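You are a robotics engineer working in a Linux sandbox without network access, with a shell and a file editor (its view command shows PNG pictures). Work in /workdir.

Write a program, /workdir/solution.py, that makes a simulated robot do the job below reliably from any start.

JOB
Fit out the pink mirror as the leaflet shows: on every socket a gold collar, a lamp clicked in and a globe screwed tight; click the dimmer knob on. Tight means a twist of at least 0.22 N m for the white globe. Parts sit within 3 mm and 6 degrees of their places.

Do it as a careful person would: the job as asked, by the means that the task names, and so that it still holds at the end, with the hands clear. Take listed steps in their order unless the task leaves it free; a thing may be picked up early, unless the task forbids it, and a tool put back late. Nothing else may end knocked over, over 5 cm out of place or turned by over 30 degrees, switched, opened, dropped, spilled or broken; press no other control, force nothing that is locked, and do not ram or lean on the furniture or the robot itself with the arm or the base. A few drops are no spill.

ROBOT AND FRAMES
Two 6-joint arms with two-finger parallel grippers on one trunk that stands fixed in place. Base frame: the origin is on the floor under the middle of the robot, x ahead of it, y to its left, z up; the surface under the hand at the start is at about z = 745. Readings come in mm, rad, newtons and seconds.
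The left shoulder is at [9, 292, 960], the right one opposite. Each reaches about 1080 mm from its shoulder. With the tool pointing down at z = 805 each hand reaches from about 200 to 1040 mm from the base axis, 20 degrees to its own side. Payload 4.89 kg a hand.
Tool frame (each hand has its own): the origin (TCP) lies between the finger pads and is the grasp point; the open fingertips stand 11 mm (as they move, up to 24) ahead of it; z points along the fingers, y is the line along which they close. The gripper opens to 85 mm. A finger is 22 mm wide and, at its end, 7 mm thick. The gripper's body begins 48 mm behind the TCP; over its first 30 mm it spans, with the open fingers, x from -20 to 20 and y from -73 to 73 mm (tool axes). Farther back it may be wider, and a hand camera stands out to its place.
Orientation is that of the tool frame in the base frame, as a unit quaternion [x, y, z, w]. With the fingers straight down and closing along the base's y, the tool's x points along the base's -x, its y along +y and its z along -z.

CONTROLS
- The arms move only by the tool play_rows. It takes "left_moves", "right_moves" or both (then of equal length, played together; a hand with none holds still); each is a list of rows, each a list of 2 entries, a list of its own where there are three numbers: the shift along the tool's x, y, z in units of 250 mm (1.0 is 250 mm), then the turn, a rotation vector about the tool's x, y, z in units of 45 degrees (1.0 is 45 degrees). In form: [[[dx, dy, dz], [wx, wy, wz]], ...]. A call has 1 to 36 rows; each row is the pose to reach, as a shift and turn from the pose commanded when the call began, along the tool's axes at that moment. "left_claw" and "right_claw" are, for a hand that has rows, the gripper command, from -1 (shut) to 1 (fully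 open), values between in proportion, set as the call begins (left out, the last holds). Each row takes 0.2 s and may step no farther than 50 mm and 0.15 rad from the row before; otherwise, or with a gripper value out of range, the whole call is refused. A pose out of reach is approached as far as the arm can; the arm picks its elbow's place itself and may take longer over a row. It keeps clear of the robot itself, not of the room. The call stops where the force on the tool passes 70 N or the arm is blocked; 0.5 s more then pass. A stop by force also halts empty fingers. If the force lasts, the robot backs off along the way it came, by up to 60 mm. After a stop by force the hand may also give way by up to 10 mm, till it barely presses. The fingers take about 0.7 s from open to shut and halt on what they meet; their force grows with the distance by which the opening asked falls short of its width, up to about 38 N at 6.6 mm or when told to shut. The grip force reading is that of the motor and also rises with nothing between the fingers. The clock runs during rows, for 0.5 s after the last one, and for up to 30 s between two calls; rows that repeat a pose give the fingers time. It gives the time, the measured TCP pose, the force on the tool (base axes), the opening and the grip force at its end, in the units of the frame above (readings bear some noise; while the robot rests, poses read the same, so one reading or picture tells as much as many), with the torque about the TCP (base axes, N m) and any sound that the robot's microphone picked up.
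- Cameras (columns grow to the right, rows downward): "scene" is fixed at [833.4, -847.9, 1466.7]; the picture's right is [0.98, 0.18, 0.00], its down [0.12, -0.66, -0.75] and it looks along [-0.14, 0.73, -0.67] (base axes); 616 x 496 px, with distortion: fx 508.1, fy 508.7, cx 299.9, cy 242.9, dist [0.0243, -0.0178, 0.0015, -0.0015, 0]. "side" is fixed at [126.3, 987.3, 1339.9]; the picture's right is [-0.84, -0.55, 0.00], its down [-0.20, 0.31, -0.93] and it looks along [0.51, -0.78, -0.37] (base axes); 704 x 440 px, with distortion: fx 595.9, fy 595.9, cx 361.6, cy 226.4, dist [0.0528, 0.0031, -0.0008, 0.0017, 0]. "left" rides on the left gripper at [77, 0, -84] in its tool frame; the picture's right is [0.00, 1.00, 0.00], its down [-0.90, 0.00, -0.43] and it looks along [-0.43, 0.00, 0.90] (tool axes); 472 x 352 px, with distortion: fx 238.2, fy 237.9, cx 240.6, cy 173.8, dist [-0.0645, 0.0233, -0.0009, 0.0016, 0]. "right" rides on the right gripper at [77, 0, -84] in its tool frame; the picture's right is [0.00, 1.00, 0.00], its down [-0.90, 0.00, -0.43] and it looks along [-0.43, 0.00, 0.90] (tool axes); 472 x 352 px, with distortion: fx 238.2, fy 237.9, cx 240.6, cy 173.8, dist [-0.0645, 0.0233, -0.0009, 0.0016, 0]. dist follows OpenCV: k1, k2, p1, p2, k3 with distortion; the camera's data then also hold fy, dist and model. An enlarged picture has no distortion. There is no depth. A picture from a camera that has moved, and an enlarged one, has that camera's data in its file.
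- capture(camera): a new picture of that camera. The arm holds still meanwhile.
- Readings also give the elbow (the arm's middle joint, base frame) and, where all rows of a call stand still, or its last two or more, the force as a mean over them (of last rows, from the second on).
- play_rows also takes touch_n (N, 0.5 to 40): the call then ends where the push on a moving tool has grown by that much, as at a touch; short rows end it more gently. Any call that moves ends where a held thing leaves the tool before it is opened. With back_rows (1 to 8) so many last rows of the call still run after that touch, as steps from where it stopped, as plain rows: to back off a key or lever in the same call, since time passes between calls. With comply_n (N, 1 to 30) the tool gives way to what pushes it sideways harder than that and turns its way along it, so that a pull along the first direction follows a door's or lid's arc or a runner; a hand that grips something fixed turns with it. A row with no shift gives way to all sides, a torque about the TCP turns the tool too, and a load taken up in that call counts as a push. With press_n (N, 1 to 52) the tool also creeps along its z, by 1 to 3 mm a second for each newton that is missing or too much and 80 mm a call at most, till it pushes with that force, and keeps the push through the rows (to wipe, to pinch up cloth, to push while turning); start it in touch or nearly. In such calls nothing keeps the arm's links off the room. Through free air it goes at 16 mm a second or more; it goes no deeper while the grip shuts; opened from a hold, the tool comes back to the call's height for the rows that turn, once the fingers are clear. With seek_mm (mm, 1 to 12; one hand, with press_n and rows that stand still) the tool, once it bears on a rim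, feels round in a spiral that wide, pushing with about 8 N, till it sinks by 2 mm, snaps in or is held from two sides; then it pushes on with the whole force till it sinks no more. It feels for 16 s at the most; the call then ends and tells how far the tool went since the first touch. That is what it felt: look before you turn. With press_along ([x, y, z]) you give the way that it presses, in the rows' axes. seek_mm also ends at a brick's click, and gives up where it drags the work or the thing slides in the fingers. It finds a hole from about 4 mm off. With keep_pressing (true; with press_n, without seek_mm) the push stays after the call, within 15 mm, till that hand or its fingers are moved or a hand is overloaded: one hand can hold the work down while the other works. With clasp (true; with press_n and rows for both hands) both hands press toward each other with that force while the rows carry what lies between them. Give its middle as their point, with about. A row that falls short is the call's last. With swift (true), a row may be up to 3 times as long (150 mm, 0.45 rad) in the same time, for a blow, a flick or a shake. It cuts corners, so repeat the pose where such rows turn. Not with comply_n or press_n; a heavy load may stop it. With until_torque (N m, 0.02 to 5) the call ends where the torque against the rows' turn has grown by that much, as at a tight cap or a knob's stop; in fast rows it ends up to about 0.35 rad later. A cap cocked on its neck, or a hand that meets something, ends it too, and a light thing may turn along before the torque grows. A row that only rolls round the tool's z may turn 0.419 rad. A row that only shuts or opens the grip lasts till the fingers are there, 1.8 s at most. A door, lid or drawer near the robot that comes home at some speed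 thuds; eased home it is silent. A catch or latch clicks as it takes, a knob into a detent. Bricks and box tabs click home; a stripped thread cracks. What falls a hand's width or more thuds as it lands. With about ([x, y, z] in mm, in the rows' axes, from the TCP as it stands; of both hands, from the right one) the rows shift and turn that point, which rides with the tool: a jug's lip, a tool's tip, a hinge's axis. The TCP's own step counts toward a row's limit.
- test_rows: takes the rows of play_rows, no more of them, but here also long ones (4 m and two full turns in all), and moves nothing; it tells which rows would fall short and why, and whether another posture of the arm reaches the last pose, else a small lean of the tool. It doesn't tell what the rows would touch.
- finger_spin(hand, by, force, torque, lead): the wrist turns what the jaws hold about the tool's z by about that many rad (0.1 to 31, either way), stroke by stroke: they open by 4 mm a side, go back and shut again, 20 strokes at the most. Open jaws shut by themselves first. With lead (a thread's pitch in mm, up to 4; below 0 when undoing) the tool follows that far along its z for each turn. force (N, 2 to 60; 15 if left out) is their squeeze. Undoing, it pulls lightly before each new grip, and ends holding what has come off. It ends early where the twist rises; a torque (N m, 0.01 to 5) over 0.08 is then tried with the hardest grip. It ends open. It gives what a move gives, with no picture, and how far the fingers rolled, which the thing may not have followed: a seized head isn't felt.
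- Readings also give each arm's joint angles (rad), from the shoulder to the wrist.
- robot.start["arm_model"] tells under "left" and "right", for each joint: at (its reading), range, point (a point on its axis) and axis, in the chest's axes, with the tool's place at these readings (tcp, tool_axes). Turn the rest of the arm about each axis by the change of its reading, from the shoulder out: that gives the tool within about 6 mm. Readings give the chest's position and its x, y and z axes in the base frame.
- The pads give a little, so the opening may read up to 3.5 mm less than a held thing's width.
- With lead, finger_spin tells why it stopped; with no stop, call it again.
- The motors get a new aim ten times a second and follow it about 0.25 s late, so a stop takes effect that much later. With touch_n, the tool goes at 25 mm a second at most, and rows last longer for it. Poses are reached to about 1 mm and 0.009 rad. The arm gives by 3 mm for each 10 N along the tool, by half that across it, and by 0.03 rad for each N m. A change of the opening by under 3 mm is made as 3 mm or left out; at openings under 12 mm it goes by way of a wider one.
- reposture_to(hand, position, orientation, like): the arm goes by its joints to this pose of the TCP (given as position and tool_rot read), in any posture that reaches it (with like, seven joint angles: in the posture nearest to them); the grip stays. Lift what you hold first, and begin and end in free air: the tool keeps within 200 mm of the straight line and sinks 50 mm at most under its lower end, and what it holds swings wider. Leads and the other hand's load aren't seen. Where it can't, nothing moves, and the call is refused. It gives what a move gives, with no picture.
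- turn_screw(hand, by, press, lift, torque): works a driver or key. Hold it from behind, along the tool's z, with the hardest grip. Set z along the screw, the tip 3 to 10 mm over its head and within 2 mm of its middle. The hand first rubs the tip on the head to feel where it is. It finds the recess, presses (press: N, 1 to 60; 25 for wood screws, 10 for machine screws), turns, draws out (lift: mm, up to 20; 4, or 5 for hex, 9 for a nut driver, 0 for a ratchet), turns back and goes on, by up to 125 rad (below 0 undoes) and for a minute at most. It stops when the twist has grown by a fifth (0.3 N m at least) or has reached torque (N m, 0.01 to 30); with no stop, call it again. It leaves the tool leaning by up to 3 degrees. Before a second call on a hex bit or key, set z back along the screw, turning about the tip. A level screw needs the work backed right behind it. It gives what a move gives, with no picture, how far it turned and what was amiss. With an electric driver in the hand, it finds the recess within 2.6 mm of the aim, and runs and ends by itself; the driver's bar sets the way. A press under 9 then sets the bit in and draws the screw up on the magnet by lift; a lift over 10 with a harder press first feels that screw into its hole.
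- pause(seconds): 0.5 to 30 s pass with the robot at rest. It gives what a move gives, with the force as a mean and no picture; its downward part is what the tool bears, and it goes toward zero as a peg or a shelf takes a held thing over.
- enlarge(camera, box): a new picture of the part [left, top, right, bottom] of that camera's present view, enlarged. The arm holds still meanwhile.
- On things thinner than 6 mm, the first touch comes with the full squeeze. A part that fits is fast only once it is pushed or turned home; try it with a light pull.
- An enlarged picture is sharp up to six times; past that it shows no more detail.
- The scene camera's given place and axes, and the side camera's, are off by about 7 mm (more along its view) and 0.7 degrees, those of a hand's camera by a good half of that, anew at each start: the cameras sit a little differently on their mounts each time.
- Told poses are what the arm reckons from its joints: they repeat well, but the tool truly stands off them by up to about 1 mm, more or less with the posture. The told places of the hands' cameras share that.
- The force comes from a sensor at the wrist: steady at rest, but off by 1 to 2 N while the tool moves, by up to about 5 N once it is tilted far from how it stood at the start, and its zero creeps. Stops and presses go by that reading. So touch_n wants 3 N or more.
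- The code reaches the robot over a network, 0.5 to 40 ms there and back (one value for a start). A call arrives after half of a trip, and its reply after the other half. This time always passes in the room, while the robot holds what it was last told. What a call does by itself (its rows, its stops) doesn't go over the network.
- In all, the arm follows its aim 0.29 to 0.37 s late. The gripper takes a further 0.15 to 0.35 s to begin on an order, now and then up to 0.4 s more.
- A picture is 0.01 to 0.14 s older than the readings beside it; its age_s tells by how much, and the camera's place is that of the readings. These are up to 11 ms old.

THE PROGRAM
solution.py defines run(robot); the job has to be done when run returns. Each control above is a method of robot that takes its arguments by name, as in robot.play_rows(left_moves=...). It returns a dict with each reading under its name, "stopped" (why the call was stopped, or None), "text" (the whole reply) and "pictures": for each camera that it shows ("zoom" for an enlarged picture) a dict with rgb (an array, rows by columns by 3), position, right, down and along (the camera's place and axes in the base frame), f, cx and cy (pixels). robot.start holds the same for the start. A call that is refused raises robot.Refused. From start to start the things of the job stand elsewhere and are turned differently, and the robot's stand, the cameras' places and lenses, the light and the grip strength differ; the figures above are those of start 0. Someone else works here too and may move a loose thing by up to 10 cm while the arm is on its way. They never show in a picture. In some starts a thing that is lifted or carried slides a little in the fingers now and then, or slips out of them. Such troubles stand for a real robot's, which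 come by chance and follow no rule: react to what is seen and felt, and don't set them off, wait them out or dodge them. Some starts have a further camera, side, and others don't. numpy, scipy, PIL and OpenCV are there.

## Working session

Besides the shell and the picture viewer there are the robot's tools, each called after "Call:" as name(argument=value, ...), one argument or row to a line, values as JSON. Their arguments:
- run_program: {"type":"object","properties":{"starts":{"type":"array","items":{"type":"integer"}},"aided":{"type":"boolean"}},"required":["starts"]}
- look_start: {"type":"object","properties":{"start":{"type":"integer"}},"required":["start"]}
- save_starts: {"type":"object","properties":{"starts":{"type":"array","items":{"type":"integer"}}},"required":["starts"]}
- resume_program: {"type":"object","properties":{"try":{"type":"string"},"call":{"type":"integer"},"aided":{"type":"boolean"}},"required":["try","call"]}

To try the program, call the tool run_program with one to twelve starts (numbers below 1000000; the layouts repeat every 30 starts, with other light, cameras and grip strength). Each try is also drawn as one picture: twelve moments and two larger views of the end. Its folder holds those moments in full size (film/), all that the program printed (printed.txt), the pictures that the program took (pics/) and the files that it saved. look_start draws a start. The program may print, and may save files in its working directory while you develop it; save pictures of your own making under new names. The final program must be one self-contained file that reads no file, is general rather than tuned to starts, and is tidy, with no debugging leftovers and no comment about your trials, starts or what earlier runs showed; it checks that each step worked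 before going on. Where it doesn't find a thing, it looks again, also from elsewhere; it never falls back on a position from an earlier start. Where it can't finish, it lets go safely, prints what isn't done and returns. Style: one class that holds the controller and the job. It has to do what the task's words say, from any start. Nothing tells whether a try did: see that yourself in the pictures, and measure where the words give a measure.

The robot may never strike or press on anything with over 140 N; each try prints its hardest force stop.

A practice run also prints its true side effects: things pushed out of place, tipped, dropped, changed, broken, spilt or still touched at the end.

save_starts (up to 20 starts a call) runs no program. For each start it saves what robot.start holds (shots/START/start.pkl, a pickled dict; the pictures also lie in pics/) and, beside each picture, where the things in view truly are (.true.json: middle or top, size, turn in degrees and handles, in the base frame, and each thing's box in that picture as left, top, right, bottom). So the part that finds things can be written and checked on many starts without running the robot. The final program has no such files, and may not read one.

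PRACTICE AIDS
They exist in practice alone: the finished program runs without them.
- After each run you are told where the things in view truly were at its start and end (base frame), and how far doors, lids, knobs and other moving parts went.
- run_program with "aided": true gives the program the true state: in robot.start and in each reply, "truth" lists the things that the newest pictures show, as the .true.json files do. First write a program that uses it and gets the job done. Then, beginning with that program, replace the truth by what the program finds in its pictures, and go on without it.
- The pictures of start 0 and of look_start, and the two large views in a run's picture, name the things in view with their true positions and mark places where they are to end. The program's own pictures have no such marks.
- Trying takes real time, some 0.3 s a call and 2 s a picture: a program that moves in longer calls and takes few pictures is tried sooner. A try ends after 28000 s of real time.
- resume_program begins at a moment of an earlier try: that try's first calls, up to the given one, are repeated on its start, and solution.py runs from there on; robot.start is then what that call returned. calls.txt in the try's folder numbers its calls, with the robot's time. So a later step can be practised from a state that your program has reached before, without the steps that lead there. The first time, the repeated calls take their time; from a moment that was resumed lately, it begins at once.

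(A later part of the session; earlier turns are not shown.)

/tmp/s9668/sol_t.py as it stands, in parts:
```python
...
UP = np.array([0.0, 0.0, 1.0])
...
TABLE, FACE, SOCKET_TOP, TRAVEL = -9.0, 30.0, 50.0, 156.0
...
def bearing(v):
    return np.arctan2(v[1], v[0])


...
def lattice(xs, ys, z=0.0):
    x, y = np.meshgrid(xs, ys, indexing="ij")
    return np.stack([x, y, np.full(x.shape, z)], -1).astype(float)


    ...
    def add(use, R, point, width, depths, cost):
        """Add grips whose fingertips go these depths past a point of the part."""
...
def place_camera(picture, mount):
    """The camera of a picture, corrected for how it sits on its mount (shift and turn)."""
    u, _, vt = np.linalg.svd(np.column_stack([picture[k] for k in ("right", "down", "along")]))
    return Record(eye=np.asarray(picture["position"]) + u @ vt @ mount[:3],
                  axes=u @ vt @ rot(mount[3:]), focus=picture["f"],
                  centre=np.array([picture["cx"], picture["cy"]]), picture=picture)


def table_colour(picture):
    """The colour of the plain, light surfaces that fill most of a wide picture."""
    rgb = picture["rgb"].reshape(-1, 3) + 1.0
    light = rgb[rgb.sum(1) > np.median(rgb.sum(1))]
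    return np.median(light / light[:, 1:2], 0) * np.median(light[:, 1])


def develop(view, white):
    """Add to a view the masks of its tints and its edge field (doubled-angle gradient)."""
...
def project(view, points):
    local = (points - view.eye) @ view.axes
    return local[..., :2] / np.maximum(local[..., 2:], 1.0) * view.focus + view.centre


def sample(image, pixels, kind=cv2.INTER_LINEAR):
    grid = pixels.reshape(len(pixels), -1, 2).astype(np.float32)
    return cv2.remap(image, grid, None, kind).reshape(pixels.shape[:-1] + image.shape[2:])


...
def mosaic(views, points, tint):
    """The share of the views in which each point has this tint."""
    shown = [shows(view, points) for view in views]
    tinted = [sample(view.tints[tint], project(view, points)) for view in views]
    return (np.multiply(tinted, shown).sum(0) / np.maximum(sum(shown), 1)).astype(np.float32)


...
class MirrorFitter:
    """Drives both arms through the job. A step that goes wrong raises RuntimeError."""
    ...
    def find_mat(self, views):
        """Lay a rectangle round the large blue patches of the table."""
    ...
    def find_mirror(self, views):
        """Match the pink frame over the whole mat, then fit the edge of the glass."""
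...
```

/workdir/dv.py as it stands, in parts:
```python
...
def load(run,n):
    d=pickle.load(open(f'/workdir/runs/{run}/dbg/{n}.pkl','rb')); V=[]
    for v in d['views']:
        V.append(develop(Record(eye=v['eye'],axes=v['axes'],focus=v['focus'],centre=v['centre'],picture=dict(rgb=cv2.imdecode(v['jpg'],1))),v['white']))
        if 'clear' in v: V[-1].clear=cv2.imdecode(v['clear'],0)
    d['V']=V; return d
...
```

```bash
cd /workdir && head -c 9000 runs/040_start151/log.txt | cut -c1-220; echo; cat runs/040_start151/printed.txt; ls runs/040_start151/pics | head -70 | tr '\n' ' '
```

```text
  #1 t1.5 r1.1 get_bearings<prepare l n4 claw=1.0 p[430.1, 230.2, 1084.0] F[0.0, -0.9, 0.0] T0.03 w85.3/0 q0.16  
  #2 t3.1 r0.8 get_bearings<prepare r n5 claw=1.0 p[429.6, -229.9, 1083.6] F[1.0, 0.3, -0.6] T0.01 w85.3/0 q0.17  
  #7 t7.2 r2.2 park<travel r n11  p[450.6, -739.4, 960.2] F[0.5, 1.0, 0.0] T0.0 w85.3/0 q-0.27  
  #8 t11.6 r2.5 travel<calibrate l n19 claw=1.0 p[541.8, 110.1, 910.0] F[-0.1, 0.0, -0.2] T0.0 w85.3/0 q-1.92  
  #12 t15.4 r1.9 travel<calibrate l n15 claw=1.0 p[557.3, 112.7, 1000.7] F[-0.1, -0.2, -0.9] T-0.02 w85.3/0 q-0.24  
  #17 t17.1 r1.0 travel<calibrate l n5 claw=1.0 p[556.8, 112.8, 910.2] F[-0.1, -0.6, 0.3] T0.0 w85.3/0 q-0.24  
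  #21 t20.9 r1.8 travel<calibrate l n15 claw=1.0 p[552.9, 127.6, 910.4] F[0.1, -0.6, -0.2] T-0.01 w85.3/0 q1.45  
  #25 t25.0 r2.1 travel<touch_level l n14 claw=-1.0 p[523.0, 121.5, 846.9] F[0.2, -0.4, 0.1] T0.01 w0.0/23 q-0.25  
  #26 t27.3 r2.6 feel<touch_level l n11 touch_n=5 p[523.3, 121.4, 827.9] F[-0.2, -0.5, 0.4] T0.0 w0.0/24 q-0.25 row 9 (left) force on the tool changed by as much as w 
  #27 t28.1 r1.6 touch_level<calibrate l n1  p[522.9, 121.9, 857.2] F[-0.4, -0.4, -0.8] T0.0 w0.0/23 q-0.25  
@t28 r30 TROUBLE RuntimeError too few sockets were seen
  #28 t29.5 r1.0 back_off<free_hands l n2  p[522.8, 121.6, 902.9] F[0.2, 0.0, -0.2] T-0.02 w0.0/24 q-0.25  
  #29 t31.1 r1.0 get_bearings<prepare l n5 claw=1.0 p[430.1, 228.9, 1083.9] F[0.2, -0.7, -0.1] T0.02 w84.7/0 q0.17  
  #30 t34.8 r1.8 get_bearings<prepare r n11 claw=1.0 p[430.4, -230.7, 1083.2] F[0.3, -0.3, -0.6] T0.03 w85.3/0 q0.17  
  #35 t38.0 r1.4 park<travel r n11  p[448.8, -741.4, 959.2] F[-0.1, 1.2, 0.0] T0.02 w85.3/0 q-0.27  
  #36 t41.8 r1.6 travel<calibrate l n16 claw=1.0 p[547.7, 101.2, 909.9] F[0.1, -0.2, -0.6] T0.01 w84.7/0 q-1.42  
  #40 t45.6 r2.0 travel<calibrate l n15 claw=1.0 p[560.7, 109.6, 999.8] F[-0.1, -0.5, -0.7] T0.0 w84.7/0 q0.26  
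  #44 t47.3 r1.0 travel<calibrate l n5 claw=1.0 p[560.0, 110.8, 910.0] F[-0.4, -0.4, -0.2] T0.0 w84.7/0 q0.26  
  #47 t51.0 r2.3 travel<calibrate l n15 claw=1.0 p[549.7, 121.0, 910.0] F[-0.1, -0.4, -0.7] T-0.02 w84.7/0 q1.95  
@t51 r53 TROUBLE RuntimeError too few sockets were seen
  #51 t52.6 r1.0 back_off<free_hands l n2  p[549.9, 120.7, 955.2] F[-0.1, -0.3, -0.5] T-0.01 w84.7/0 q1.95  
  #52 t55.7 r2.4 get_bearings<prepare l n12 claw=1.0 p[429.3, 229.3, 1083.3] F[0.1, -0.6, 0.1] T0.02 w84.7/0 q0.17  
  #53 t58.5 r1.8 get_bearings<prepare r n11 claw=1.0 p[427.6, -229.7, 1082.6] F[0.6, -0.8, -0.4] T0.05 w85.3/0 q0.17  
  #58 t62.6 r2.6 park<travel r n11  p[449.8, -739.0, 959.7] F[-0.5, 0.7, -0.8] T0.03 w85.3/0 q-0.27  
  #59 t67.6 r3.5 travel<calibrate l n22 claw=1.0 p[553.9, 121.7, 909.5] F[-0.3, 0.0, -0.5] T0.02 w84.7/0 q-2.42  
  #62 t71.3 r2.3 travel<calibrate l n15 claw=1.0 p[567.8, 117.8, 1000.2] F[-0.2, -0.1, -0.5] T-0.04 w84.7/0 q-0.72  
  #67 t73.1 r1.0 travel<calibrate l n5 claw=1.0 p[567.7, 118.4, 909.6] F[0.4, -0.2, 0.0] T0.0 w84.7/0 q-0.72  
  #71 t76.9 r2.2 travel<calibrate l n15 claw=1.0 p[570.8, 132.5, 910.0] F[-0.2, -0.2, -0.5] T0.0 w84.7/0 q0.96  
  #75 t80.4 r2.5 travel<touch_level l n11 claw=-1.0 p[526.8, 124.2, 846.4] F[-0.3, -0.4, -0.2] T0.01 w0.0/23 q-0.24  
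  #76 t82.6 r3.4 feel<touch_level l n11 touch_n=5 p[527.5, 124.8, 828.0] F[-0.7, -0.1, 0.7] T0.0 w0.0/23 q-0.24 row 9 (left) force on the tool changed by as much as w 
  #77 t83.4 r1.0 touch_level<calibrate l n1  p[526.7, 125.1, 857.6] F[-0.4, -0.6, -1.1] T-0.01 w0.0/23 q-0.24  
@t83 r89 cal left [-1.5 -1.8  1.5] [0.2 0.5 0.2] 753.7 [604.6   9.6 753.7] -0.10193396750964526
  #78 t87.6 r3.1 park<travel l n15  p[450.4, 740.5, 959.4] F[-0.3, -0.3, -0.2] T0.0 w0.0/23 q-0.27  
  #79 t92.5 r3.9 travel<calibrate r n17 claw=1.0 p[560.9, -114.0, 907.7] F[0.2, -0.2, -0.2] T0.01 w85.3/0 q1.96  
  #83 t96.3 r2.9 travel<calibrate r n15 claw=1.0 p[574.9, -105.1, 1000.4] F[0.7, -0.1, 0.3] T0.02 w85.3/0 q0.27  
  #87 t98.0 r1.4 travel<calibrate r n5 claw=1.0 p[574.9, -105.0, 910.3] F[0.5, 0.0, 0.3] T0.02 w85.3/0 q0.27  
  #90 t101.7 r2.4 travel<calibrate r n15 claw=1.0 p[563.6, -96.5, 910.5] F[0.6, -0.1, -0.4] T-0.02 w85.3/0 q-1.41  
  #94 t105.2 r2.3 travel<touch_level r n11 claw=-1.0 p[526.3, -105.3, 846.3] F[-0.6, 0.1, 0.0] T0.04 w0.0/24 q-0.25  
  #95 t107.4 r2.9 feel<touch_level r n11 touch_n=5 p[526.6, -105.1, 827.9] F[-0.1, 0.4, 0.4] T0.03 w0.0/20 q-0.25 row 9 (right) force on the tool changed by as much as  
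  #96 t108.3 r1.4 touch_level<calibrate r n1  p[526.4, -105.4, 857.9] F[0.2, 0.2, -0.2] T0.04 w0.0/25 q-0.25  
@t108 r122 cal right [1.5 2.7 0.2] [-0.3  0.4  0.5] 753.6 [605.   10.  753.6] -0.1721758201564503
  #97 t110.8 r2.0 travel<look_down r n8 claw=1.0 p[400.8, -146.8, 1000.1] F[0.2, 0.1, -0.1] T0.02 w85.3/0 q-0.31  
  STOCK1 k[ 503 -257  761] 0 q0.69
  #99 t113.6 r1.8 travel<look_down r n7 claw=1.0 p[601.8, -148.5, 999.7] F[-0.3, 0.2, -0.5] T0.03 w85.3/0 q-0.22  
  STOCK2 g[ 606 -297  776] 82 q0.91; g[ 624 -190  785] 0 q0.89; g[ 726 -188  777] 82 q0.87; g[ 714 -297  776] 82 q0.64
  #101 t116.0 r1.8 travel<look_down r n6 claw=1.0 p[791.7, -151.1, 999.5] F[-0.7, 0.7, -0.3] T0.01 w85.3/0 q-0.17  
  STOCK3 g[ 727 -188  777] 82 q0.85
  #103 t119.0 r2.5 travel<look_down r n9 claw=1.0 p[790.8, -453.8, 999.1] F[0.0, 0.0, -0.1] T0.01 w85.3/0 q-0.18  
  STOCK4 g[ 716 -298  776] 82 q0.91; g[ 828 -416  767] 82 q0.89
  #105 t121.5 r1.9 travel<look_down r n6 claw=1.0 p[600.6, -452.6, 999.8] F[0.6, 0.2, 0.2] T0.03 w85.3/0 q-0.25  
  STOCK5 g[ 714 -299  777] 82 q0.89; g[ 607 -298  777] 82 q0.89; g[ 639 -418  767] 82 q0.63
  #107 t124.2 r1.8 travel<look_down r n7 claw=1.0 p[400.6, -451.7, 999.5] F[0.4, 0.3, 0.4] T0.01 w85.3/0 q-0.40  
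  STOCK6 k[ 504 -257  761] 0 q0.74
  #109 t126.9 r2.3 park<travel r n7  p[447.6, -740.0, 958.5] F[0.3, 0.4, 0.1] T0.03 w85.3/0 q-0.27  
  #110 t130.6 r2.4 travel<look_down l n15 claw=1.0 p[398.4, 165.1, 999.7] F[0.1, 0.2, -1.0] T-0.01 w85.3/0 q-0.32  
  STOCK7 h[574 282 764] 0 q0.72; c[575 249 760] 0 q0.66; l[434 329 751] 93 q0.65; h[513 210 764] 0 q0.64; h[513 283 764] 0 q0.60; h[574 210 764] 0 q0.58; l[482 195 761] 93 q0.58
  #112 t133.3 r1.4 travel<look_down l n7 claw=1.0 p[600.1, 165.7, 999.9] F[-0.1, 0.3, -0.5] T-0.01 w85.3/0 q-0.23  
  STOCK8 h[513 210 764] 0 q0.71; c[644 291 760] 0 q0.70; h[575 354 764] 0 q0.69; c[720 263 760] 0 q0.69; c[740 200 760] 0 q0.67; l[586 312 761] 93 q0.63; h[575 282 764] 0 q0.63; c[575 250 760] 0 q0.62; l[482 196 761] 93 
  #114 t135.8 r1.7 travel<look_down l n6 claw=1.0 p[790.1, 165.8, 999.9] F[-0.2, -0.1, -0.3] T-0.01 w85.3/0 q-0.18  
  STOCK9 c[720 264 760] 0 q0.68; c[739 200 760] 0 q0.64; l[804 276 751] 93 q0.62; l[798 319 751] 93 q0.60
  #116 t139.0 r2.3 travel<look_down l n9 claw=1.0 p[791.4, 468.3, 999.7] F[0.2, -0.1, -0.3] T0.0 w85.3/0 q-0.19  
  STOCK10 l[798 319 751] 93 q0.59; l[804 275 752] 93 q0.58
  #118 t141.6 r1.7 travel<look_down l n6 claw=1.0 p[601.4, 468.7, 999.6] F[0.1, 0.1, -0.4] T0.01 w85.3/0 q-0.25  
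  STOCK11 h[513 354 764] 0 q0.75; l[585 312 761] 93 q0.72; c[643 291 760] 0 q0.64; c[655 354 760] 0 q0.58; h[574 354 764] 0 q0.57; h[574 287 764] 0 q0.55
  #120 t144.2 r1.6 travel<look_down l n7 claw=1.0 p[401.4, 469.9, 999.9] F[0.4, 0.2, 0.0] T0.0 w85.3/0 q-0.40  
  STOCK12 l[434 328 751] 93 q0.66; h[512 282 764] 0 q0.65; h[512 354 764] 0 q0.65; h[574 282 764] 0 q0.64; l[440 391 751] 93 q0.58
@t144 r168 fit_one collar vacant [0, 1, 2, 3, 4, 5] known 6 ck 144.2
  #122 t147.7 r2.0 park<travel l n6  p[450.3, 740.5, 958.8] F[0.8, 0.1, -0.7] T0.0 w85.3/0 q-0.27  
  #123 t152.7 r4.0 travel<look_down r n22 claw=1.0 p[677.6, 167.7, 915.0] F[-0.8, -0.1, -0.2] T0.02 w85.3/0 q0.28  
  #125 t154.2 r1.1 travel<look_down r n4 claw=1.0 p[649.4, 253.5, 915.5] F[0.8, -0.3, 0.3] T0.03 w85.3/0 q0.38  
  STOCK13 h[575 211 764] 0 q0.61; c[644 292 760] 0 q0.61; c[575 250 760] 0 q0.52; c[639 204 760] 0 q0.48
@t154 r178 pick collar [638.6 203.9 759.6] tilt 0 right fit cost -0.3 lean 0 open 54 place 0
  #127 t156.9 r1.7 travel<pick r n8 claw=0.27 p[639.4, 203.4, 825.5] F[-0.1, 0.7, 0.2] T0.02 w54.1/0 q-0.12  
  FIT14 pick collar q0.74 d[0.1 0.1 0. ] tilt0.1
  #129 t159.6 r1.7 feel<pick r n10 touch_n=5 p[638.5, 204.3, 777.9] F[0.3, -0.3, 0.0] T0.01 w54.1/0 q-0.12  
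  #130 t161.5 r3.2 set_grip<close_on r n1 claw=-1.0 p[638.5, 204.4, 778.0] F[-0.4, -0.2, -0.1] T0.0 w40.8/30 q-0.12  
  #131 t162.3 r1.1 pick<pick r n1  p[638.6, 204.2, 822.7] F[0.3, 0.3, -1.3] T0.02 w40.8/30 q-0.12  
@t162 r187 held right [ 0.1 -0.  24.4] axis [  0.1   0.3 -57.3] blade -135
@t162 r187 install right 0 ck 162.3
  #132 t164.5 r2.6 travel<hover r n8  p[703.5, 128.0, 909.7] F[-0.3, 0.3, -0.2] T0.03 w40.8/30 q0.33  
  FIT15 hover SOCKET q0.64 d[-0.5  0.4  0. ] tilt0.0
  FIT16 has_slid collar q0.62 d[-0.2  0.5  0. ] tilt0.2
@t164 r191 held right [ 0.2  0.5 24.2] axis [  0.2   0.1 -57.3] blade -135
  #135 t166.3 r1.9 settle<line_up r n5  p[684.2, 124.3, 831.8] F[0.5, 0.3

Mishap: too few sockets were seen
Mishap: too few sockets were seen
The mirror is fitted out.
sim 1312.4 real 1691 mishaps 2
000_left.json 000_left.png 000_right.json 000_right.png 000_scene.json 000_scene.png 000_side.json 000_side.png 003_zoom.json 003_zoom.png 004_zoom.json 004_zoom.png 005_zoom.json 005_zoom.png 006_zoom.json 006_zoom.png 010_zoom.json 010_zoom.png 011_zoom.json 011_zoom.png 012_zoom.json 012_zoom.png 015_zoom.json 015_zoom.png 016_zoom.json 016_zoom.png 017_zoom.json 017_zoom.png 018_zoom.json 018_zoom.png 020_zoom.json 020_zoom.png 021_zoom.json 021_zoom.png 022_zoom.json 022_zoom.png 025_zoom.json 025_zoom.png 026_zoom.json 026_zoom.png 027_zoom.json 027_zoom.png 036_zoom.json 036_zoom.png 037_zoom.json 037_zoom.png 038_zoom.json 038_zoom.png 039_zoom.json 039_zoom.png 043_zoom.json 043_zoom.png 044_zoom.json 044_zoom.png 045_zoom.json 045_zoom.png 047_zoom.json 047_zoom.png 048_zoom.json 048_zoom.png 049_zoom.json 049_zoom.png 052_zoom.json 052_zoom.png 053_zoom.json 053_zoom.png 055_zoom.json 055_zoom.png 056_zoom.json 056_zoom.png 
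```

```bash
cd /workdir && cat mont.py; python3 - <<'E'
import cv2, glob, numpy as np
fs = sorted(glob.glob('runs/040_start151/pics/*_zoom.png'))[:46]
ims=[]
for f in fs:
    im=cv2.resize(cv2.imread(f),(236,176)); cv2.putText(im,f.split('/')[-1][:3],(3,14),0,0.5,(0,0,255),1); ims.append(im)
while len(ims)%8: ims.append(ims[0]*0)
cv2.imwrite('v/a.png',np.vstack([np.hstack(ims[i:i+8]) for i in range(0,len(ims),8)]))
E
```

```text
import sys, cv2, numpy as np
def mont(files, out, cols, scale=1.0, labels=None):
    ims=[cv2.imread(f) if isinstance(f,str) else f for f in files]
    ims=[cv2.resize(i,None,fx=scale,fy=scale,interpolation=cv2.INTER_CUBIC if scale>1 else cv2.INTER_AREA) for i in ims]
    h=max(i.shape[0] for i in ims); w=max(i.shape[1] for i in ims)
    rows=(len(ims)+cols-1)//cols
    M=np.zeros((rows*h,cols*w,3),np.uint8)
    for k,i in enumerate(ims):
        r,c=divmod(k,cols)
        M[r*h:r*h+i.shape[0],c*w:c*w+i.shape[1]]=i
        if labels: cv2.putText(M,str(labels[k]),(c*w+4,r*h+16),0,0.55,(0,255,255),1,cv2.LINE_AA)
    cv2.imwrite(out,M)
if __name__=='__main__':
    mont(sys.argv[4:],sys.argv[1],int(sys.argv[2]),float(sys.argv[3]),[f.split('/')[-1] for f in sys.argv[4:]])
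```

View /workdir/v/a.png

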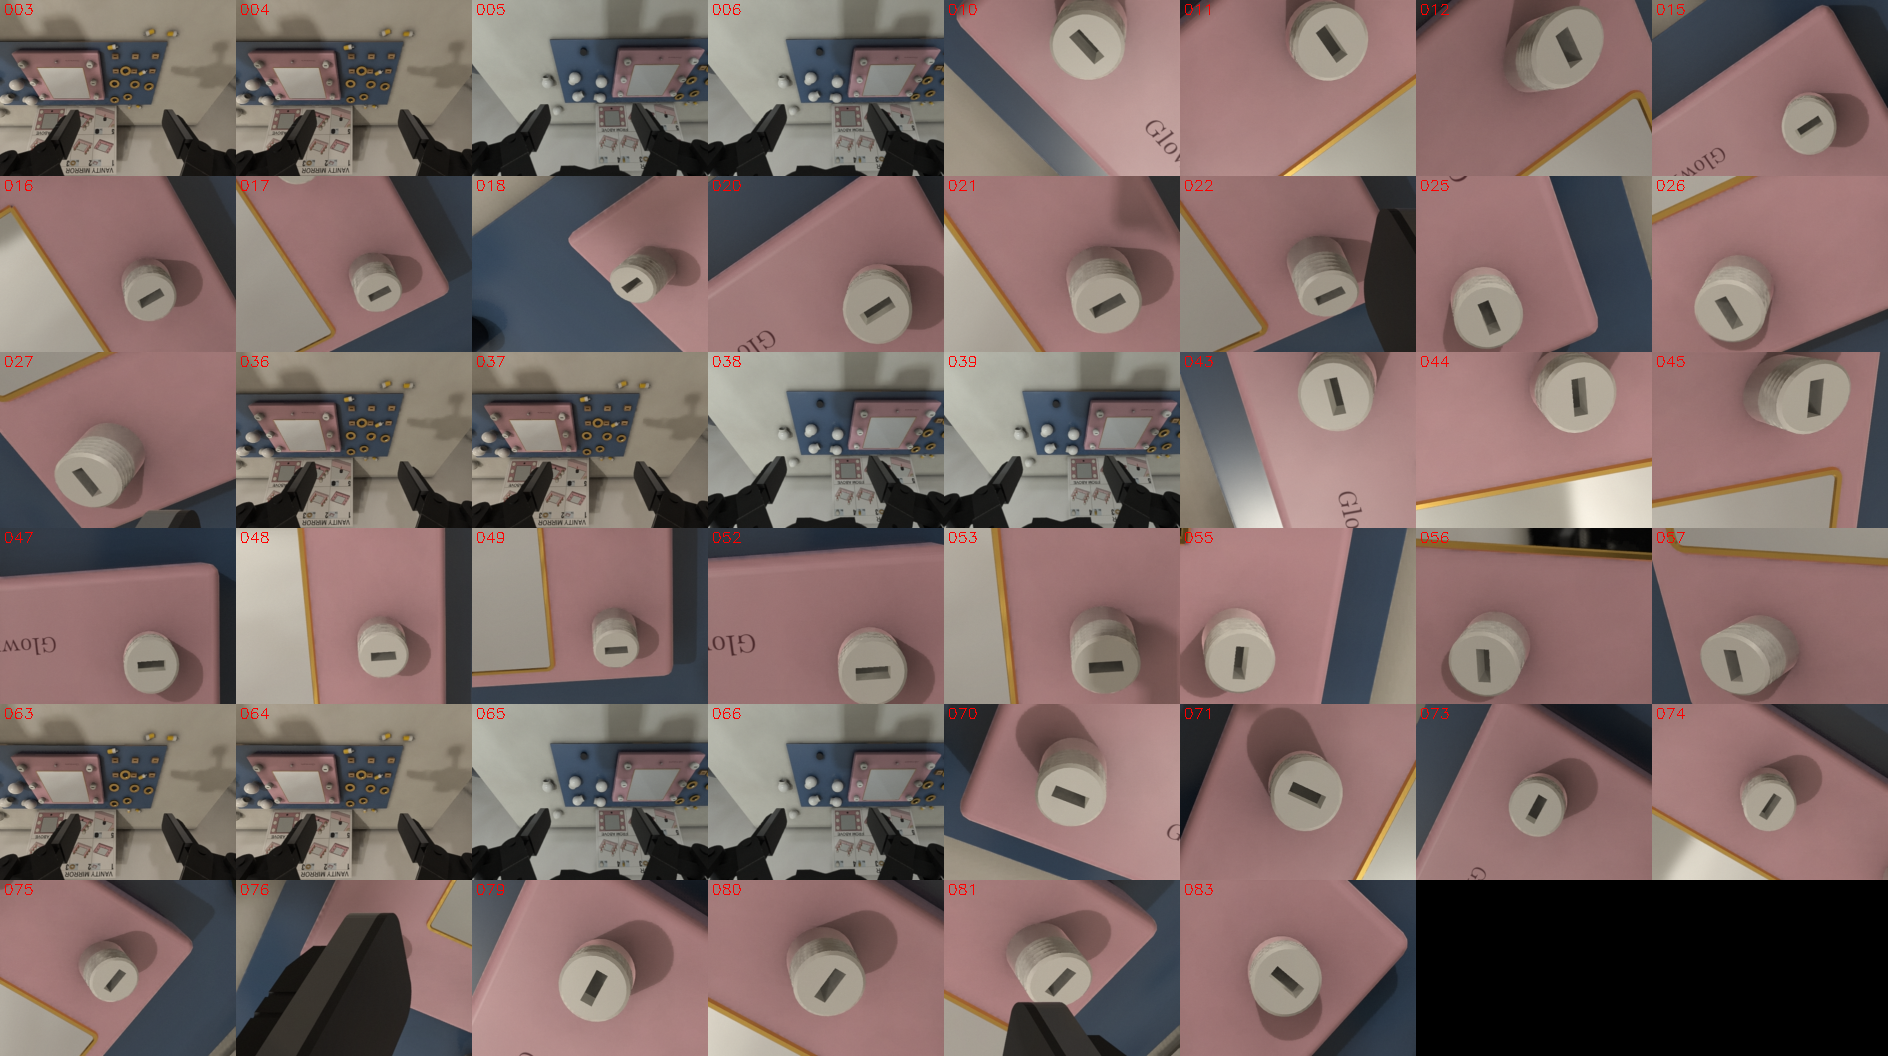

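```bash
cd /workdir && cat runs/040_start151/pics/004_zoom.json; cat > t_mir.py <<'E'
import sys, json, glob, pickle, cv2, numpy as np
src = ''.join(open(f'src/{n}.py').read() for n in ('a_head','b_job','b_work'))
exec(src)
np.set_printoptions(precision=2, suppress=True, linewidth=200)
def pic(f):
    d = json.load(open(f[:-4]+'.json')); d['rgb'] = cv2.imread(f)[..., ::-1].copy(); return d
def views_of(run, k=0):
    fs = sorted(glob.glob(f'runs/{run}/pics/*_zoom.png'))
    fs = [f for f in fs if json.load(open(f[:-4]+'.json'))['f'] < 300][4*k:4*k+4]
    return [develop(place_camera(pic(fs[i+1]), np.zeros(6)), table_colour(pic(fs[i]))) for i in (0, 2)]
def job():
    j = MirrorFitter.__new__(MirrorFitter); j.level = 754.0; j.mat = j.mirror = None; return j
if __name__ == '__main__':
    for k in range(3):
        vs = views_of(sys.argv[1], k); j = job(); j.find_mat(vs)
        _fit = fit
        def fit(shape, views, p, R, *a):
            r = _fit(shape, views, p, R, *a); print('  start', p.mean(0), np.degrees(bearing(R[1][:, 0])), 'q', r.quality); return r
        j.find_mirror(vs); fit = _fit
        print(j.mat.p, np.degrees(bearing(j.mat.R[:,0])), j.mat.half, 'mirror', j.mirror.p, np.degrees(bearing(j.mirror.R[:,0])))
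        if k == 0:
            ground = j.mat.p + lattice(np.arange(-300, 300, 1.), np.arange(-400, 400, 1.))
            ims = [sample(v.picture['rgb'], project(v, ground + UP * FACE)) for v in vs]
            pink = mosaic(vs, ground + UP * FACE, 'pink')
            cv2.imwrite('v/a.png', np.vstack([np.hstack(ims)[..., ::-1], np.hstack([np.dstack([pink*255]*3)]*2).astype(np.uint8)]))
E
python3 t_mir.py 040_start151
```

```text
{"position": [334.4, 230.6, 1145.3], "right": [0.0031, 1.0, -0.0029], "down": [0.763, -0.0004, 0.6463], "along": [0.6463, -0.0042, -0.763], "f": 226.4, "cx": 241.7, "cy": 172.5, "age_s": 0.035}  start [593.1   2.3 754. ] 0.0 q 0.3968098434645827
[625.1   6.3 754. ] 0.22736302018165389 [167.59 381.3 ] mirror [588.6    3.39 754.  ] 0.5813239585904432
  start [596.27   2.29 754.  ] 0.0 q 0.4016808672024147
[624.27   6.29 754.  ] 0.23290838301181768 [166.79 381.32] mirror [604.91   4.67 754.  ] -0.1829172335202021
  start [596.   2. 754.] 0.0 q 0.456954746628591
[624.   6. 754.] 0.0 [167. 381.] mirror [605.89   4.05 754.  ] 0.18950727776891682
```

View /workdir/v/a.png

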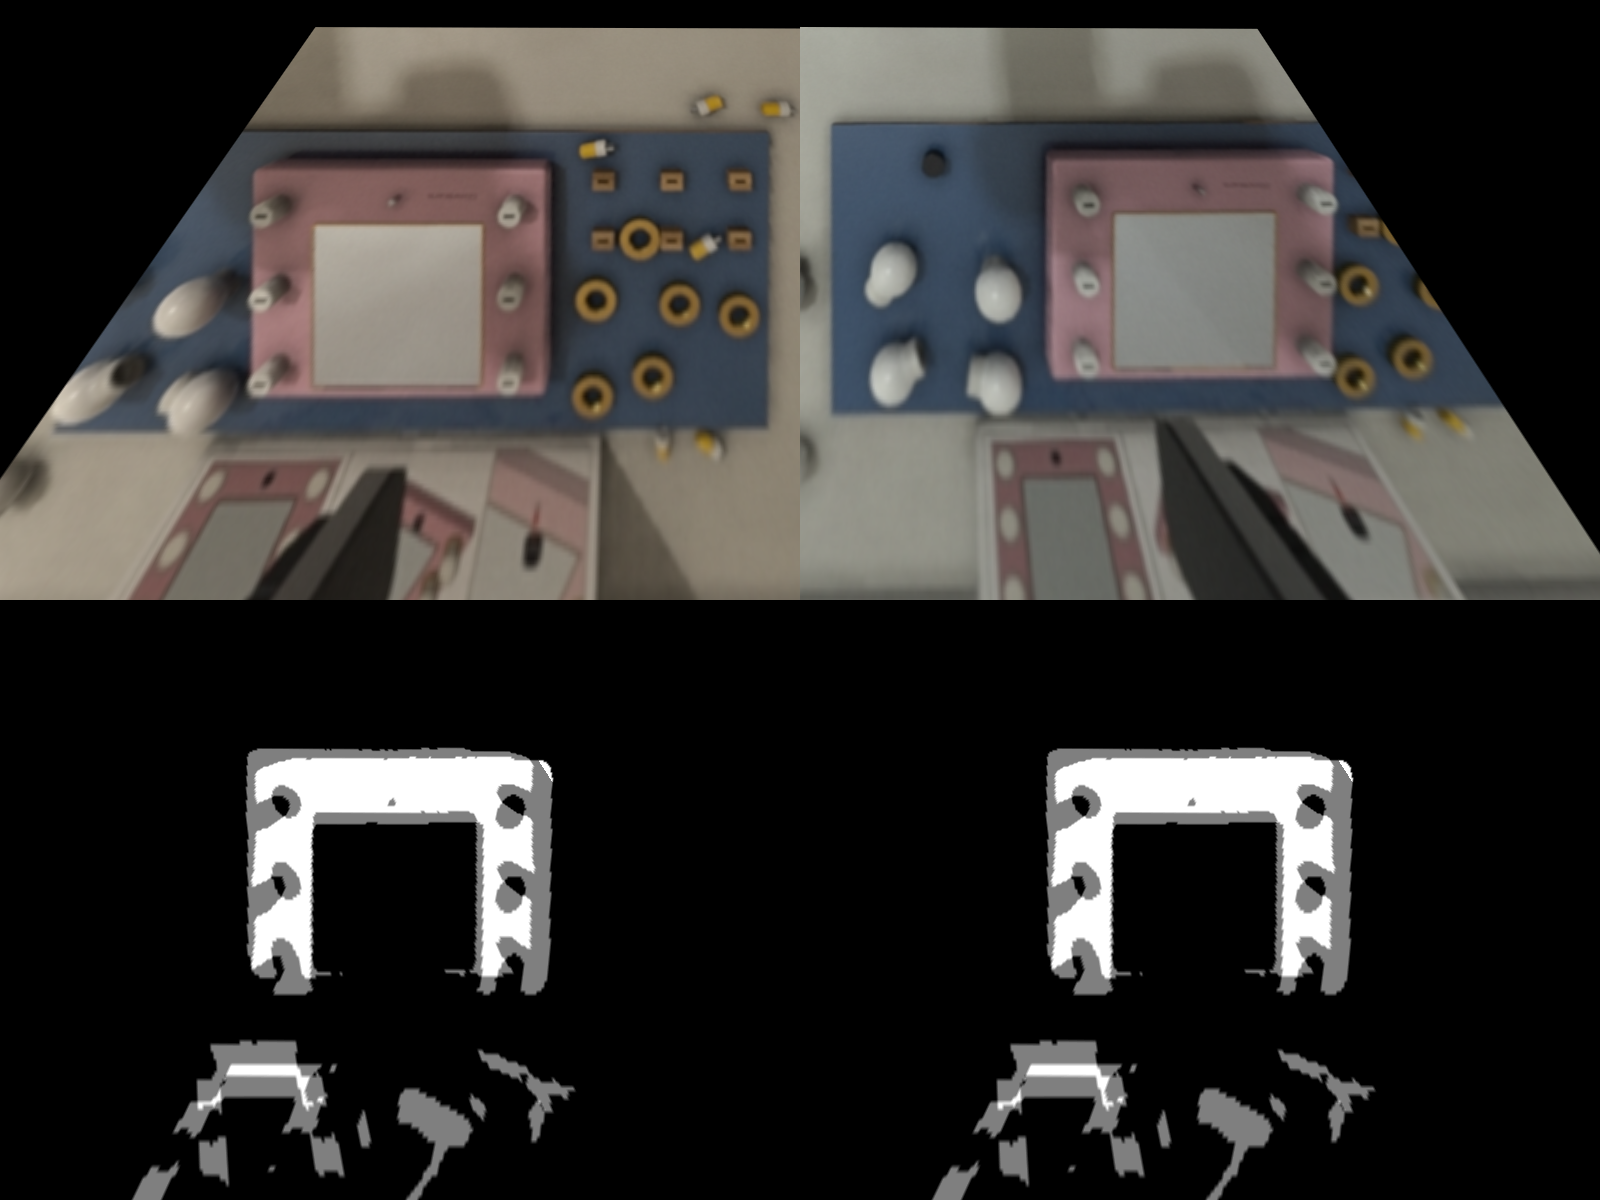

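```bash
cd /workdir && cat > t_mir2.py <<'E'
import re
exec(open('t_mir.py').read().split("if __name__")[0])
from multiprocessing import Pool
def one(run):
    try:
        L = open(f'runs/{run}/log.txt').read()
        m = re.findall(r'cal (\w+) \[(.*?)\] \[(.*?)\] (\S+) \[(.*?)\] (\S+)', L)
        if len(m) < 2 or 'resume' in open(f'runs/{run}/printed.txt').read(): return
        vs = views_of(run); j = job(); j.find_mat(vs); j.find_mirror(vs)
        true = np.array(m[1][4].split(), float)
        return run, j.mirror.p[:2] - true[:2], np.degrees(bearing(j.mirror.R[:, 0])) - float(m[1][5]), m[0][1], m[0][2], m[1][1], m[1][2]
    except Exception as e: return
runs = sorted(r.split('/')[-1] for r in glob.glob('runs/0[2-4]*'))
seen = set()
with Pool(8) as P:
    for r in P.map(one, runs):
        if r and r[0].split('_')[1] not in seen: seen.add(r[0].split('_')[1]); print(r[0], r[1].round(0), '%.1f' % r[2], '|'.join(r[3:]))
E
nproc; python3 t_mir2.py | cut -c1-130
```

```text
2
020_start46 [1. 1.] 0.6 -1.3 -1.3 -4. |0.1 0.5 0.2|-1.  -2.5 -5.6| 0.4 -0.   0. 
021_start63 [-2. -4.] -0.3  1.5 -3.5  5.7| 0.1 -0.  -0.1|2.1 1.4 6.3| 0.3  0.  -0.1
022_start37 [-1.  3.] -0.0 -3.4 -0.3  6.2| 0.1 -0.1  0. |-2.2 -0.4 -2.5|-0.1 -0.   0. 
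023_start66 [-8. -1.] -0.0 -0.1  6.7  3.5| 0.3 -0.1  0.1|-2.3 -2.8  0.5|-0.4 -0.2 -0.1
024_start75 [-0. -1.] 0.4 -2.8  5.9 -8.4|0.3 0.1 0.1|-3.  -0.9 -5.8|-0.1  0.2  0. 
025_start121 [-1.  4.] 0.2 -2.4  1.2  5.2| 0.1 -0.3 -0. |-1.9  0.8 -2.4|-0.2  0.4  0.2
025_start122 [-8.  2.] 2.6 -0.6  0.1 -3.2|-0.1  0.1  0. | 2.9  4.2 -3.1|0.  0.1 0. 
025_start124 [0. 0.] -0.7 -0.7 -4.3 -2. | 0.3 -0.1 -0.1| 0.9  4.5 -0.1|-0.1 -0.5 -0.2
025_start125 [-8. -2.] -0.4 1.2 3.  5.6|-0.4 -0.1 -0.1|-0.1 -0.6 -2. |-0.2 -0.   0. 
025_start128 [-4.  1.] -1.1  2.5  0.1 -0.2| 0.5 -0.1 -0.1| 1.3 -1.4  3.4|-0.3  0.   0. 
025_start129 [-6. -4.] -0.4  2.   2.8 -2.8|0.4 0.1 0. |-0.2  1.6 -6.1| 0.4 -0.1 -0. 
025_start130 [-5.  1.] 0.4 0.1 2.4 0.5|-0.2  0.3  0.1|-2.4 -1.9 -1.6|0.  0.2 0.1
025_start131 [-7. -1.] -0.3  0.2 -1.8 -7.3|-0.  -0.2 -0.1|0.9 1.2 4.7|-0.3 -0.2 -0.1
025_start132 [ 3. -2.] -0.1 -1.3 -1.3  3.5|0.5 0.1 0.1|-2.1  3.6 -1.6| 0.2 -0.2 -0. 
025_start133 [ 3. 10.] -0.5  -1.1  -3.3 -11.4|-0.4 -0.2 -0.2|-0.3 -2.2  4.5| 0.4 -0.5 -0.1
025_start134 [5. 0.] -0.2 -0.1 -1.7  0.9| 0.4 -0.4 -0.2| 0.3 -2.1 -7.8| 0.3 -0.1 -0.2
025_start137 [-7. -1.] -0.1  3.8  0.2 -5.5| 0.3  0.2 -0. | 0.6 -1.3  1.6| 0.1 -0.  -0. 
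030_start62 [-9. -1.] 1.7 -3.5 -0.2  4. |-0.1 -0.1  0. | 0.6 -1.  -9.9|-0.5 -0.   0. 
031_start55 [-5.  2.] -0.4 -0.7 -3.9 -5. |-0.3 -0.1 -0.1|0.9 0.4 7.6|-0.1 -0.2 -0.1
031_start58 [-0.  2.] 0.1 -0.5 -1.   2.1|-0.1  0.2  0.1|-6.1 -0.9 -8.8|-0.2 -0.2  0. 
032_start103 [-2. -7.] 0.5  2.3  1.7 -1.3|0.5 0.3 0.1| 0.6  4.6 -8.2| 0.1 -0.  -0. 
032_start56 [-3. -4.] -0.1 -0.1 -2.6  1.9|-0.4  0.2  0.1| 1.9 -2.3 -8. | 0.1 -0.1 -0.1
036_start34 [-8.  1.] -0.2 -0.6 -0.8 -5.3|-0.3  0.1  0.1|-0.   4.9  3. | 0.2 -0.1 -0.1
036_start41 [-9. -3.] -0.3  1.3  6.3 -3.6|-0.1  0.2  0.1|-2.1  4.2 -2.2|-0.2 -0.1  0.1
037_start31 [-7.  2.] -0.7  2.  -0.4 -7.8|-0.3 -0.  -0.1|-4.8  0.5 -2.1|-0.5 -0.2 -0. 
037_start35 [-6.  1.] -0.8 -1.6 -0.4 -3.8|-0.4 -0.1  0. | 3.7 -0.8  2.5|-0.  -0.  -0.1
037_start38 [-8.  2.] -0.7 -4.   3.  -1.1|-0.2  0.1  0.1| 1.7 -2.4  3.7|-0.4  0.1  0. 
037_start39 [-11.   2.] -0.1 -2.9  6.2  0.9|-0.4  0.5  0.3|-1.1 -0.5 -4.2|-0.2 -0.2 -0.1
037_start40 [-11.  -6.] 0.1  3.1  0.6 12.2|-0.2 -0.2 -0.2| 0.6 -0.2  0.2|-0.2  0.1  0.2
037_start42 [-1.  0.] -0.5  0.4 -0.7  1.1|0.1 0.  0.1| 1.3  1.1 -5.8|-0.1 -0.2 -0.2
038_start30 [-12.   1.] -0.3  0.2  4.  -0.2|-0.4 -0.2 -0.1|-2.7  1.6 -7.4|0.3 0.  0. 
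038_start44 [-7.  1.] 0.3  2.6 -0.9 -3.2|-0.4 -0.  -0.1|-0.5  1.1 -3.3| 0.  -0.4 -0.2
038_start47 [-4.  7.] -0.1  -6.3  -0.1 -12. |0.6 0.1 0.2|-0.1  2.7  3.8|-0.  -0.3 -0.2
038_start48 [-4. -2.] 0.4 -3.1  5.1 -4.2|-0.2 -0.3 -0.1|-2.5 -1.4 -5.1|0.3 0.2 0.2
038_start49 [-8.  3.] 0.1  1.9 -1.1  0.8|-0.  -0.2 -0.1|-1.5  0.5 -2. | 0.  -0.2 -0.1
038_start50 [-2. -7.] 0.1 -0.9 -3.9  4.6|-0.1  0.4  0.2| 2.3 -0.4  4.8|-0.1 -0.1 -0.1
038_start51 [1. 3.] 0.1 -0.3  0.9  0.6|-0.3  0.1  0. | 2.7 -3.7  7.4|-0.1 -0.3 -0.2
038_start52 [-2. -2.] -0.6  2.6  0.6 -1.6|0.  0.2 0.1| 1.8 -3.2  0.2| 0.  -0.2 -0.1
038_start53 [-9.  1.] -0.2 -0.6  2.3 -0.4|-0.4 -0.1 -0. |-0.5  1.4 -1.8|-0.1 -0.1 -0. 
038_start54 [ -4. -12.] -0.9 -0.7 -1.6  5.9|-0.   0.5  0.2|-2.3 -0.1 -2.8|-0.2  0.5  0.3
038_start57 [-3. -6.] -0.1  0.6 -1.1  0.5|0.2 0.5 0.2|-2.  -0.9 -5.6|-0.4 -0.2 -0. 
038_start59 [-5. -4.] 0.4 -2.7  0.  -0.3|0.1 0.1 0. | 0.6  3.6 -0.2|0.3 0.2 0. 
040_start150 [-9. -0.] 0.1 -1.6 -3.6  0.3|-0.3 -0.   0. |-2.9  3.7 -6.6|0.6 0.3 0.2
040_start151 [-16.  -7.] 0.8 -1.5 -1.8  1.5|0.2 0.5 0.2|1.5 2.7 0.2|-0.3  0.4  0.5
040_start152 [-11.   6.] -0.1 -1.4  2.4 -2.5|-0.1  0.2  0.1|  4.5   4.2 -11.6|0.1 0.5 0.1
040_start153 [4. 3.] -0.5 -2.7 -2.1 -4.4|0.2 0.2 0.2|-0.7  2.1  7.2|-0.2 -0.2 -0.1
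040_start154 [-1.  3.] 0.2 -2.7  1.3  1.2| 0.2 -0.   0. | 1.4 -1.6 10.6| 0.1 -0.1 -0.1
040_start155 [-3.  2.] 0.9 -2.2 -0.9 -2.9|0.3 0.1 0. |-3.5  1.7 -4.7|-0.2 -0.3 -0. 
040_start156 [-6.  1.] 0.1   0.3   1.6 -10.6|0.5 0.  0. |-2.  -0.5 -6.8|-0.1 -0.   0.1
040_start157 [-3.  2.] 0.5 -1.1 -0.6  0.6|-0.2 -0.2 -0. | 0.1 -4.5  8.7|-0.2 -0.1 -0. 
040_start158 [-3. -1.] -0.0 -1.1 -0.2  7.8|-0.3  0.1 -0. | 0.6 -1.3  0.4|0.3 0.3 0.1
040_start159 [-4. 10.] 0.3 -0.9 -0.   6.8| 0.4 -0.  -0. |-6.   1.7 11.1|-0.1 -0.2  0. 
040_start160 [-7. -3.] 0.1 3.1 4.7 4.9|-0.3  0.2  0. |-3.5 -0.2 -4.8|0. 0. 0.
040_start164 [ 1. -0.] -0.3  2.6 -2.8 -0.8| 0.1 -0.1 -0.1|-2.9  5.3  4.2| 0.1 -0.2 -0.2
```

```bash
cd /workdir && grep -n -i "passes\|70 N\|blocked\|force on the tool pass\|overload" runs/040_start151/log.txt runs/040_start151/calls.txt | head; grep -o "row [0-9]* ([a-z]*) .\{0,50\}" runs/040_start151/log.txt | sed 's/row [0-9]* ([a-z]*)//' | sort | uniq -c; head -5 runs/040_start151/calls.txt | cut -c1-300; grep -n "stopped" runs/040_start151/calls.txt | head -3 | cut -c1-300
```

```text
runs/040_start151/log.txt:461:  #431 t657.8 r3.3 feel<set_down l n15 touch_n=5 p[411.4, 158.4, 770.8] F[1.1, -0.1, 1.6] T0.01 w15.0/30 q-0.33 row 12 (left) force on the tool passed its limit at 70 
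     16  force on the tool changed by as much as  
      7  force on the tool changed by as much as w 
      1  force on the tool passed its limit at 70 
      6  torque grew by the amount asked; the com 
1 1.5 s play_rows
2 3.1 s play_rows
3 3.1 s enlarge
4 3.2 s enlarge
5 3.2 s enlarge
```

```bash
cd /workdir && sed -n 440,480p runs/040_start151/log.txt | cut -c1-230; grep -l "passed its limit" runs/0[2-4]*/log.txt
```

```text
  #413 t622.9 r3.1 feel<lower r n8 touch_n=5 p[527.4, 125.4, 843.2] F[0.8, 0.4, 1.0] T0.02 w13.3/30 q0.12 row 8 (right) force on the tool changed by as much as  
  short 1.3
  #414 t625.9 r5.9 press<click_in r n12 press_n=25 p[528.3, 125.5, 839.5] F[-1.7, -1.1, 24.2] T-0.02 w13.3/30 q0.11  ['heard: snap']
  #415 t626.7 r1.9 press<click_in r n1  p[528.3, 125.5, 839.5] F[1.3, 1.1, 11.2] T0.0 w13.3/29 q0.11  
  #416 t628.4 r1.9 set_grip<let_go r n1 claw=-0.25 p[528.1, 125.4, 839.5] F[0.4, 1.0, 0.6] T0.0 w32.3/0 q0.11  
  #417 t629.4 r0.8 back_off<let_go r n2  p[527.6, 124.8, 879.8] F[0.1, 0.3, 0.5] T0.01 w32.3/0 q0.11  
@t629 r777 DONE
@t629 r777 fit_one lamp vacant [5] known 1 ck 629.4
  #418 t634.2 r3.2 park<travel r n20  p[448.9, -740.6, 955.6] F[0.5, 1.0, 0.3] T-0.01 w32.3/0 q-0.27  
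  #419 t638.2 r3.1 travel<look_down l n17 claw=1.0 p[792.3, 224.3, 904.4] F[0.3, -0.5, -0.3] T0.0 w84.7/0 q-0.61  
  #421 t640.7 r1.7 travel<look_down l n9 claw=1.0 p[849.5, 293.7, 904.1] F[0.6, -0.9, -0.6] T0.0 w84.7/0 q-0.70  
  #423 t642.8 r1.6 travel<look_down l n7 claw=1.0 p[766.9, 304.4, 904.6] F[0.6, -0.9, -0.3] T0.01 w84.7/0 q-0.72  
  STOCK84 l[804 276 753] 99 q0.58
@t643 r790 pick lamp [803.6 276.1 752.6] tilt 99 left shift cost 0.7 lean 0 open 28 place None
  #425 t646.6 r2.6 travel<pick l n11 claw=-0.34 p[804.3, 275.1, 817.1] F[0.4, -0.7, -0.2] T0.0 w27.9/0 q-0.08  
  FIT85 pick lamp q0.69 d[-0.1 -0.1  0. ] tilt0.1
  #427 t649.2 r2.0 feel<pick l n10 touch_n=5 p[805.0, 276.0, 770.9] F[0.4, -0.4, -0.1] T0.01 w27.9/0 q-0.08  
  #428 t650.5 r2.0 set_grip<close_on l n1 claw=-1.0 p[805.0, 276.0, 770.9] F[0.5, -0.7, 0.1] T0.02 w15.0/30 q-0.08  
  #429 t651.3 r1.3 pick<pick l n1  p[805.2, 276.2, 815.2] F[0.1, -0.7, -0.8] T0.0 w15.0/30 q-0.08  
@t651 r798 held left [18.9 -3.  15.7] axis [-55.8  10.    8.5] blade -3
  #430 t654.9 r3.6 travel<set_down l n14  p[409.6, 159.4, 815.9] F[1.1, -0.4, 0.1] T0.0 w15.0/29 q-0.33  
  #431 t657.8 r3.3 feel<set_down l n15 touch_n=5 p[411.4, 158.4, 770.8] F[1.1, -0.1, 1.6] T0.01 w15.0/30 q-0.33 row 12 (left) force on the tool passed its limit at 70 
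  #432 t658.6 r1.1 set_down l n1  p[411.2, 158.4, 770.8] F[0.8, -0.3, 0.7] T0.01 w15.0/30 q-0.33  
  #433 t659.9 r1.1 set_grip<let_go l n1 claw=-0.25 p[411.2, 158.3, 770.8] F[0.3, -0.5, 0.0] T0.01 w32.0/0 q-0.33  
  #434 t660.9 r0.7 back_off<let_go l n2  p[405.3, 161.5, 815.8] F[0.4, -0.5, -0.4] T0.01 w32.0/0 q-0.33  
@t661 r808 fit_one lamp vacant [5] known 1 ck 660.9
  #435 t663.4 r1.6 travel<look_down l n9 claw=1.0 p[382.7, 116.9, 906.2] F[0.6, -0.4, 0.2] T0.01 w85.3/0 q-0.69  
  #437 t665.3 r1.0 travel<look_down l n6 claw=1.0 p[464.5, 154.6, 906.1] F[0.6, -0.9, -0.5] T0.01 w85.3/0 q-0.84  
  #439 t667.2 r1.3 travel<look_down l n6 claw=1.0 p[394.4, 199.3, 906.1] F[0.1, -0.7, 0.0] T0.02 w85.3/0 q-0.90  
  STOCK86 l[414 158 752] 93 q0.53
@t667 r815 pick lamp [413.7 157.9 751.6] tilt 93 left pass cost -0.2 lean 0 open 28 place 5
  #441 t670.5 r2.4 travel<pick l n9 claw=-0.34 p[399.3, 169.3, 818.8] F[0.3, -0.8, -0.5] T0.01 w27.9/0 q-0.33  
  FIT87 pick lamp q0.64 d[-0.3  0.3  0. ] tilt0.2
  #443 t673.2 r2.0 feel<pick l n10 touch_n=5 p[399.6, 168.6, 770.7] F[0.2, -0.9, 0.1] T0.01 w27.9/0 q-0.33  
  #444 t674.4 r1.2 set_grip<close_on l n1 claw=-1.0 p[399.7, 168.6, 770.7] F[0.1, -0.7, 0.3] T0.02 w15.0/30 q-0.33  
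  #445 t675.2 r1.1 pick<pick l n1  p[399.7, 168.9, 815.9] F[0.5, -1.0, -0.7] T-0.01 w15.0/30 q-0.33  
@t675 r822 held left [ 0.7  0.  18.2] axis [-57.2  -0.    2.9] blade -3
  #446 t678.3 r4.4 travel<hand_over l n12  p[429.7, 13.0, 902.1] F[3.8, 1.7, 3.6] T-0.36 w15.0/30 q-1.22  
  #447 t682.5 r5.4 hand_over r n18 claw=-0.29 p[429.9, -67.1, 953.3] F[1.6, -0.8, -1.0] T0.1 w29.2/0 q0.17  
  FIT88 gauge lamp q0.60 d[ 0.1 -1.   0.3] tilt1.1
  #450 t686.0 r4.2 settle<hand_over r n4 touch_n=8 p[430.4, -27.3, 916.4] F[1.4, -0.9, -0.6] T0.09 w29.2/0 q0.29  
runs/022_start37/log.txt
runs/040_start151/log.txt
```

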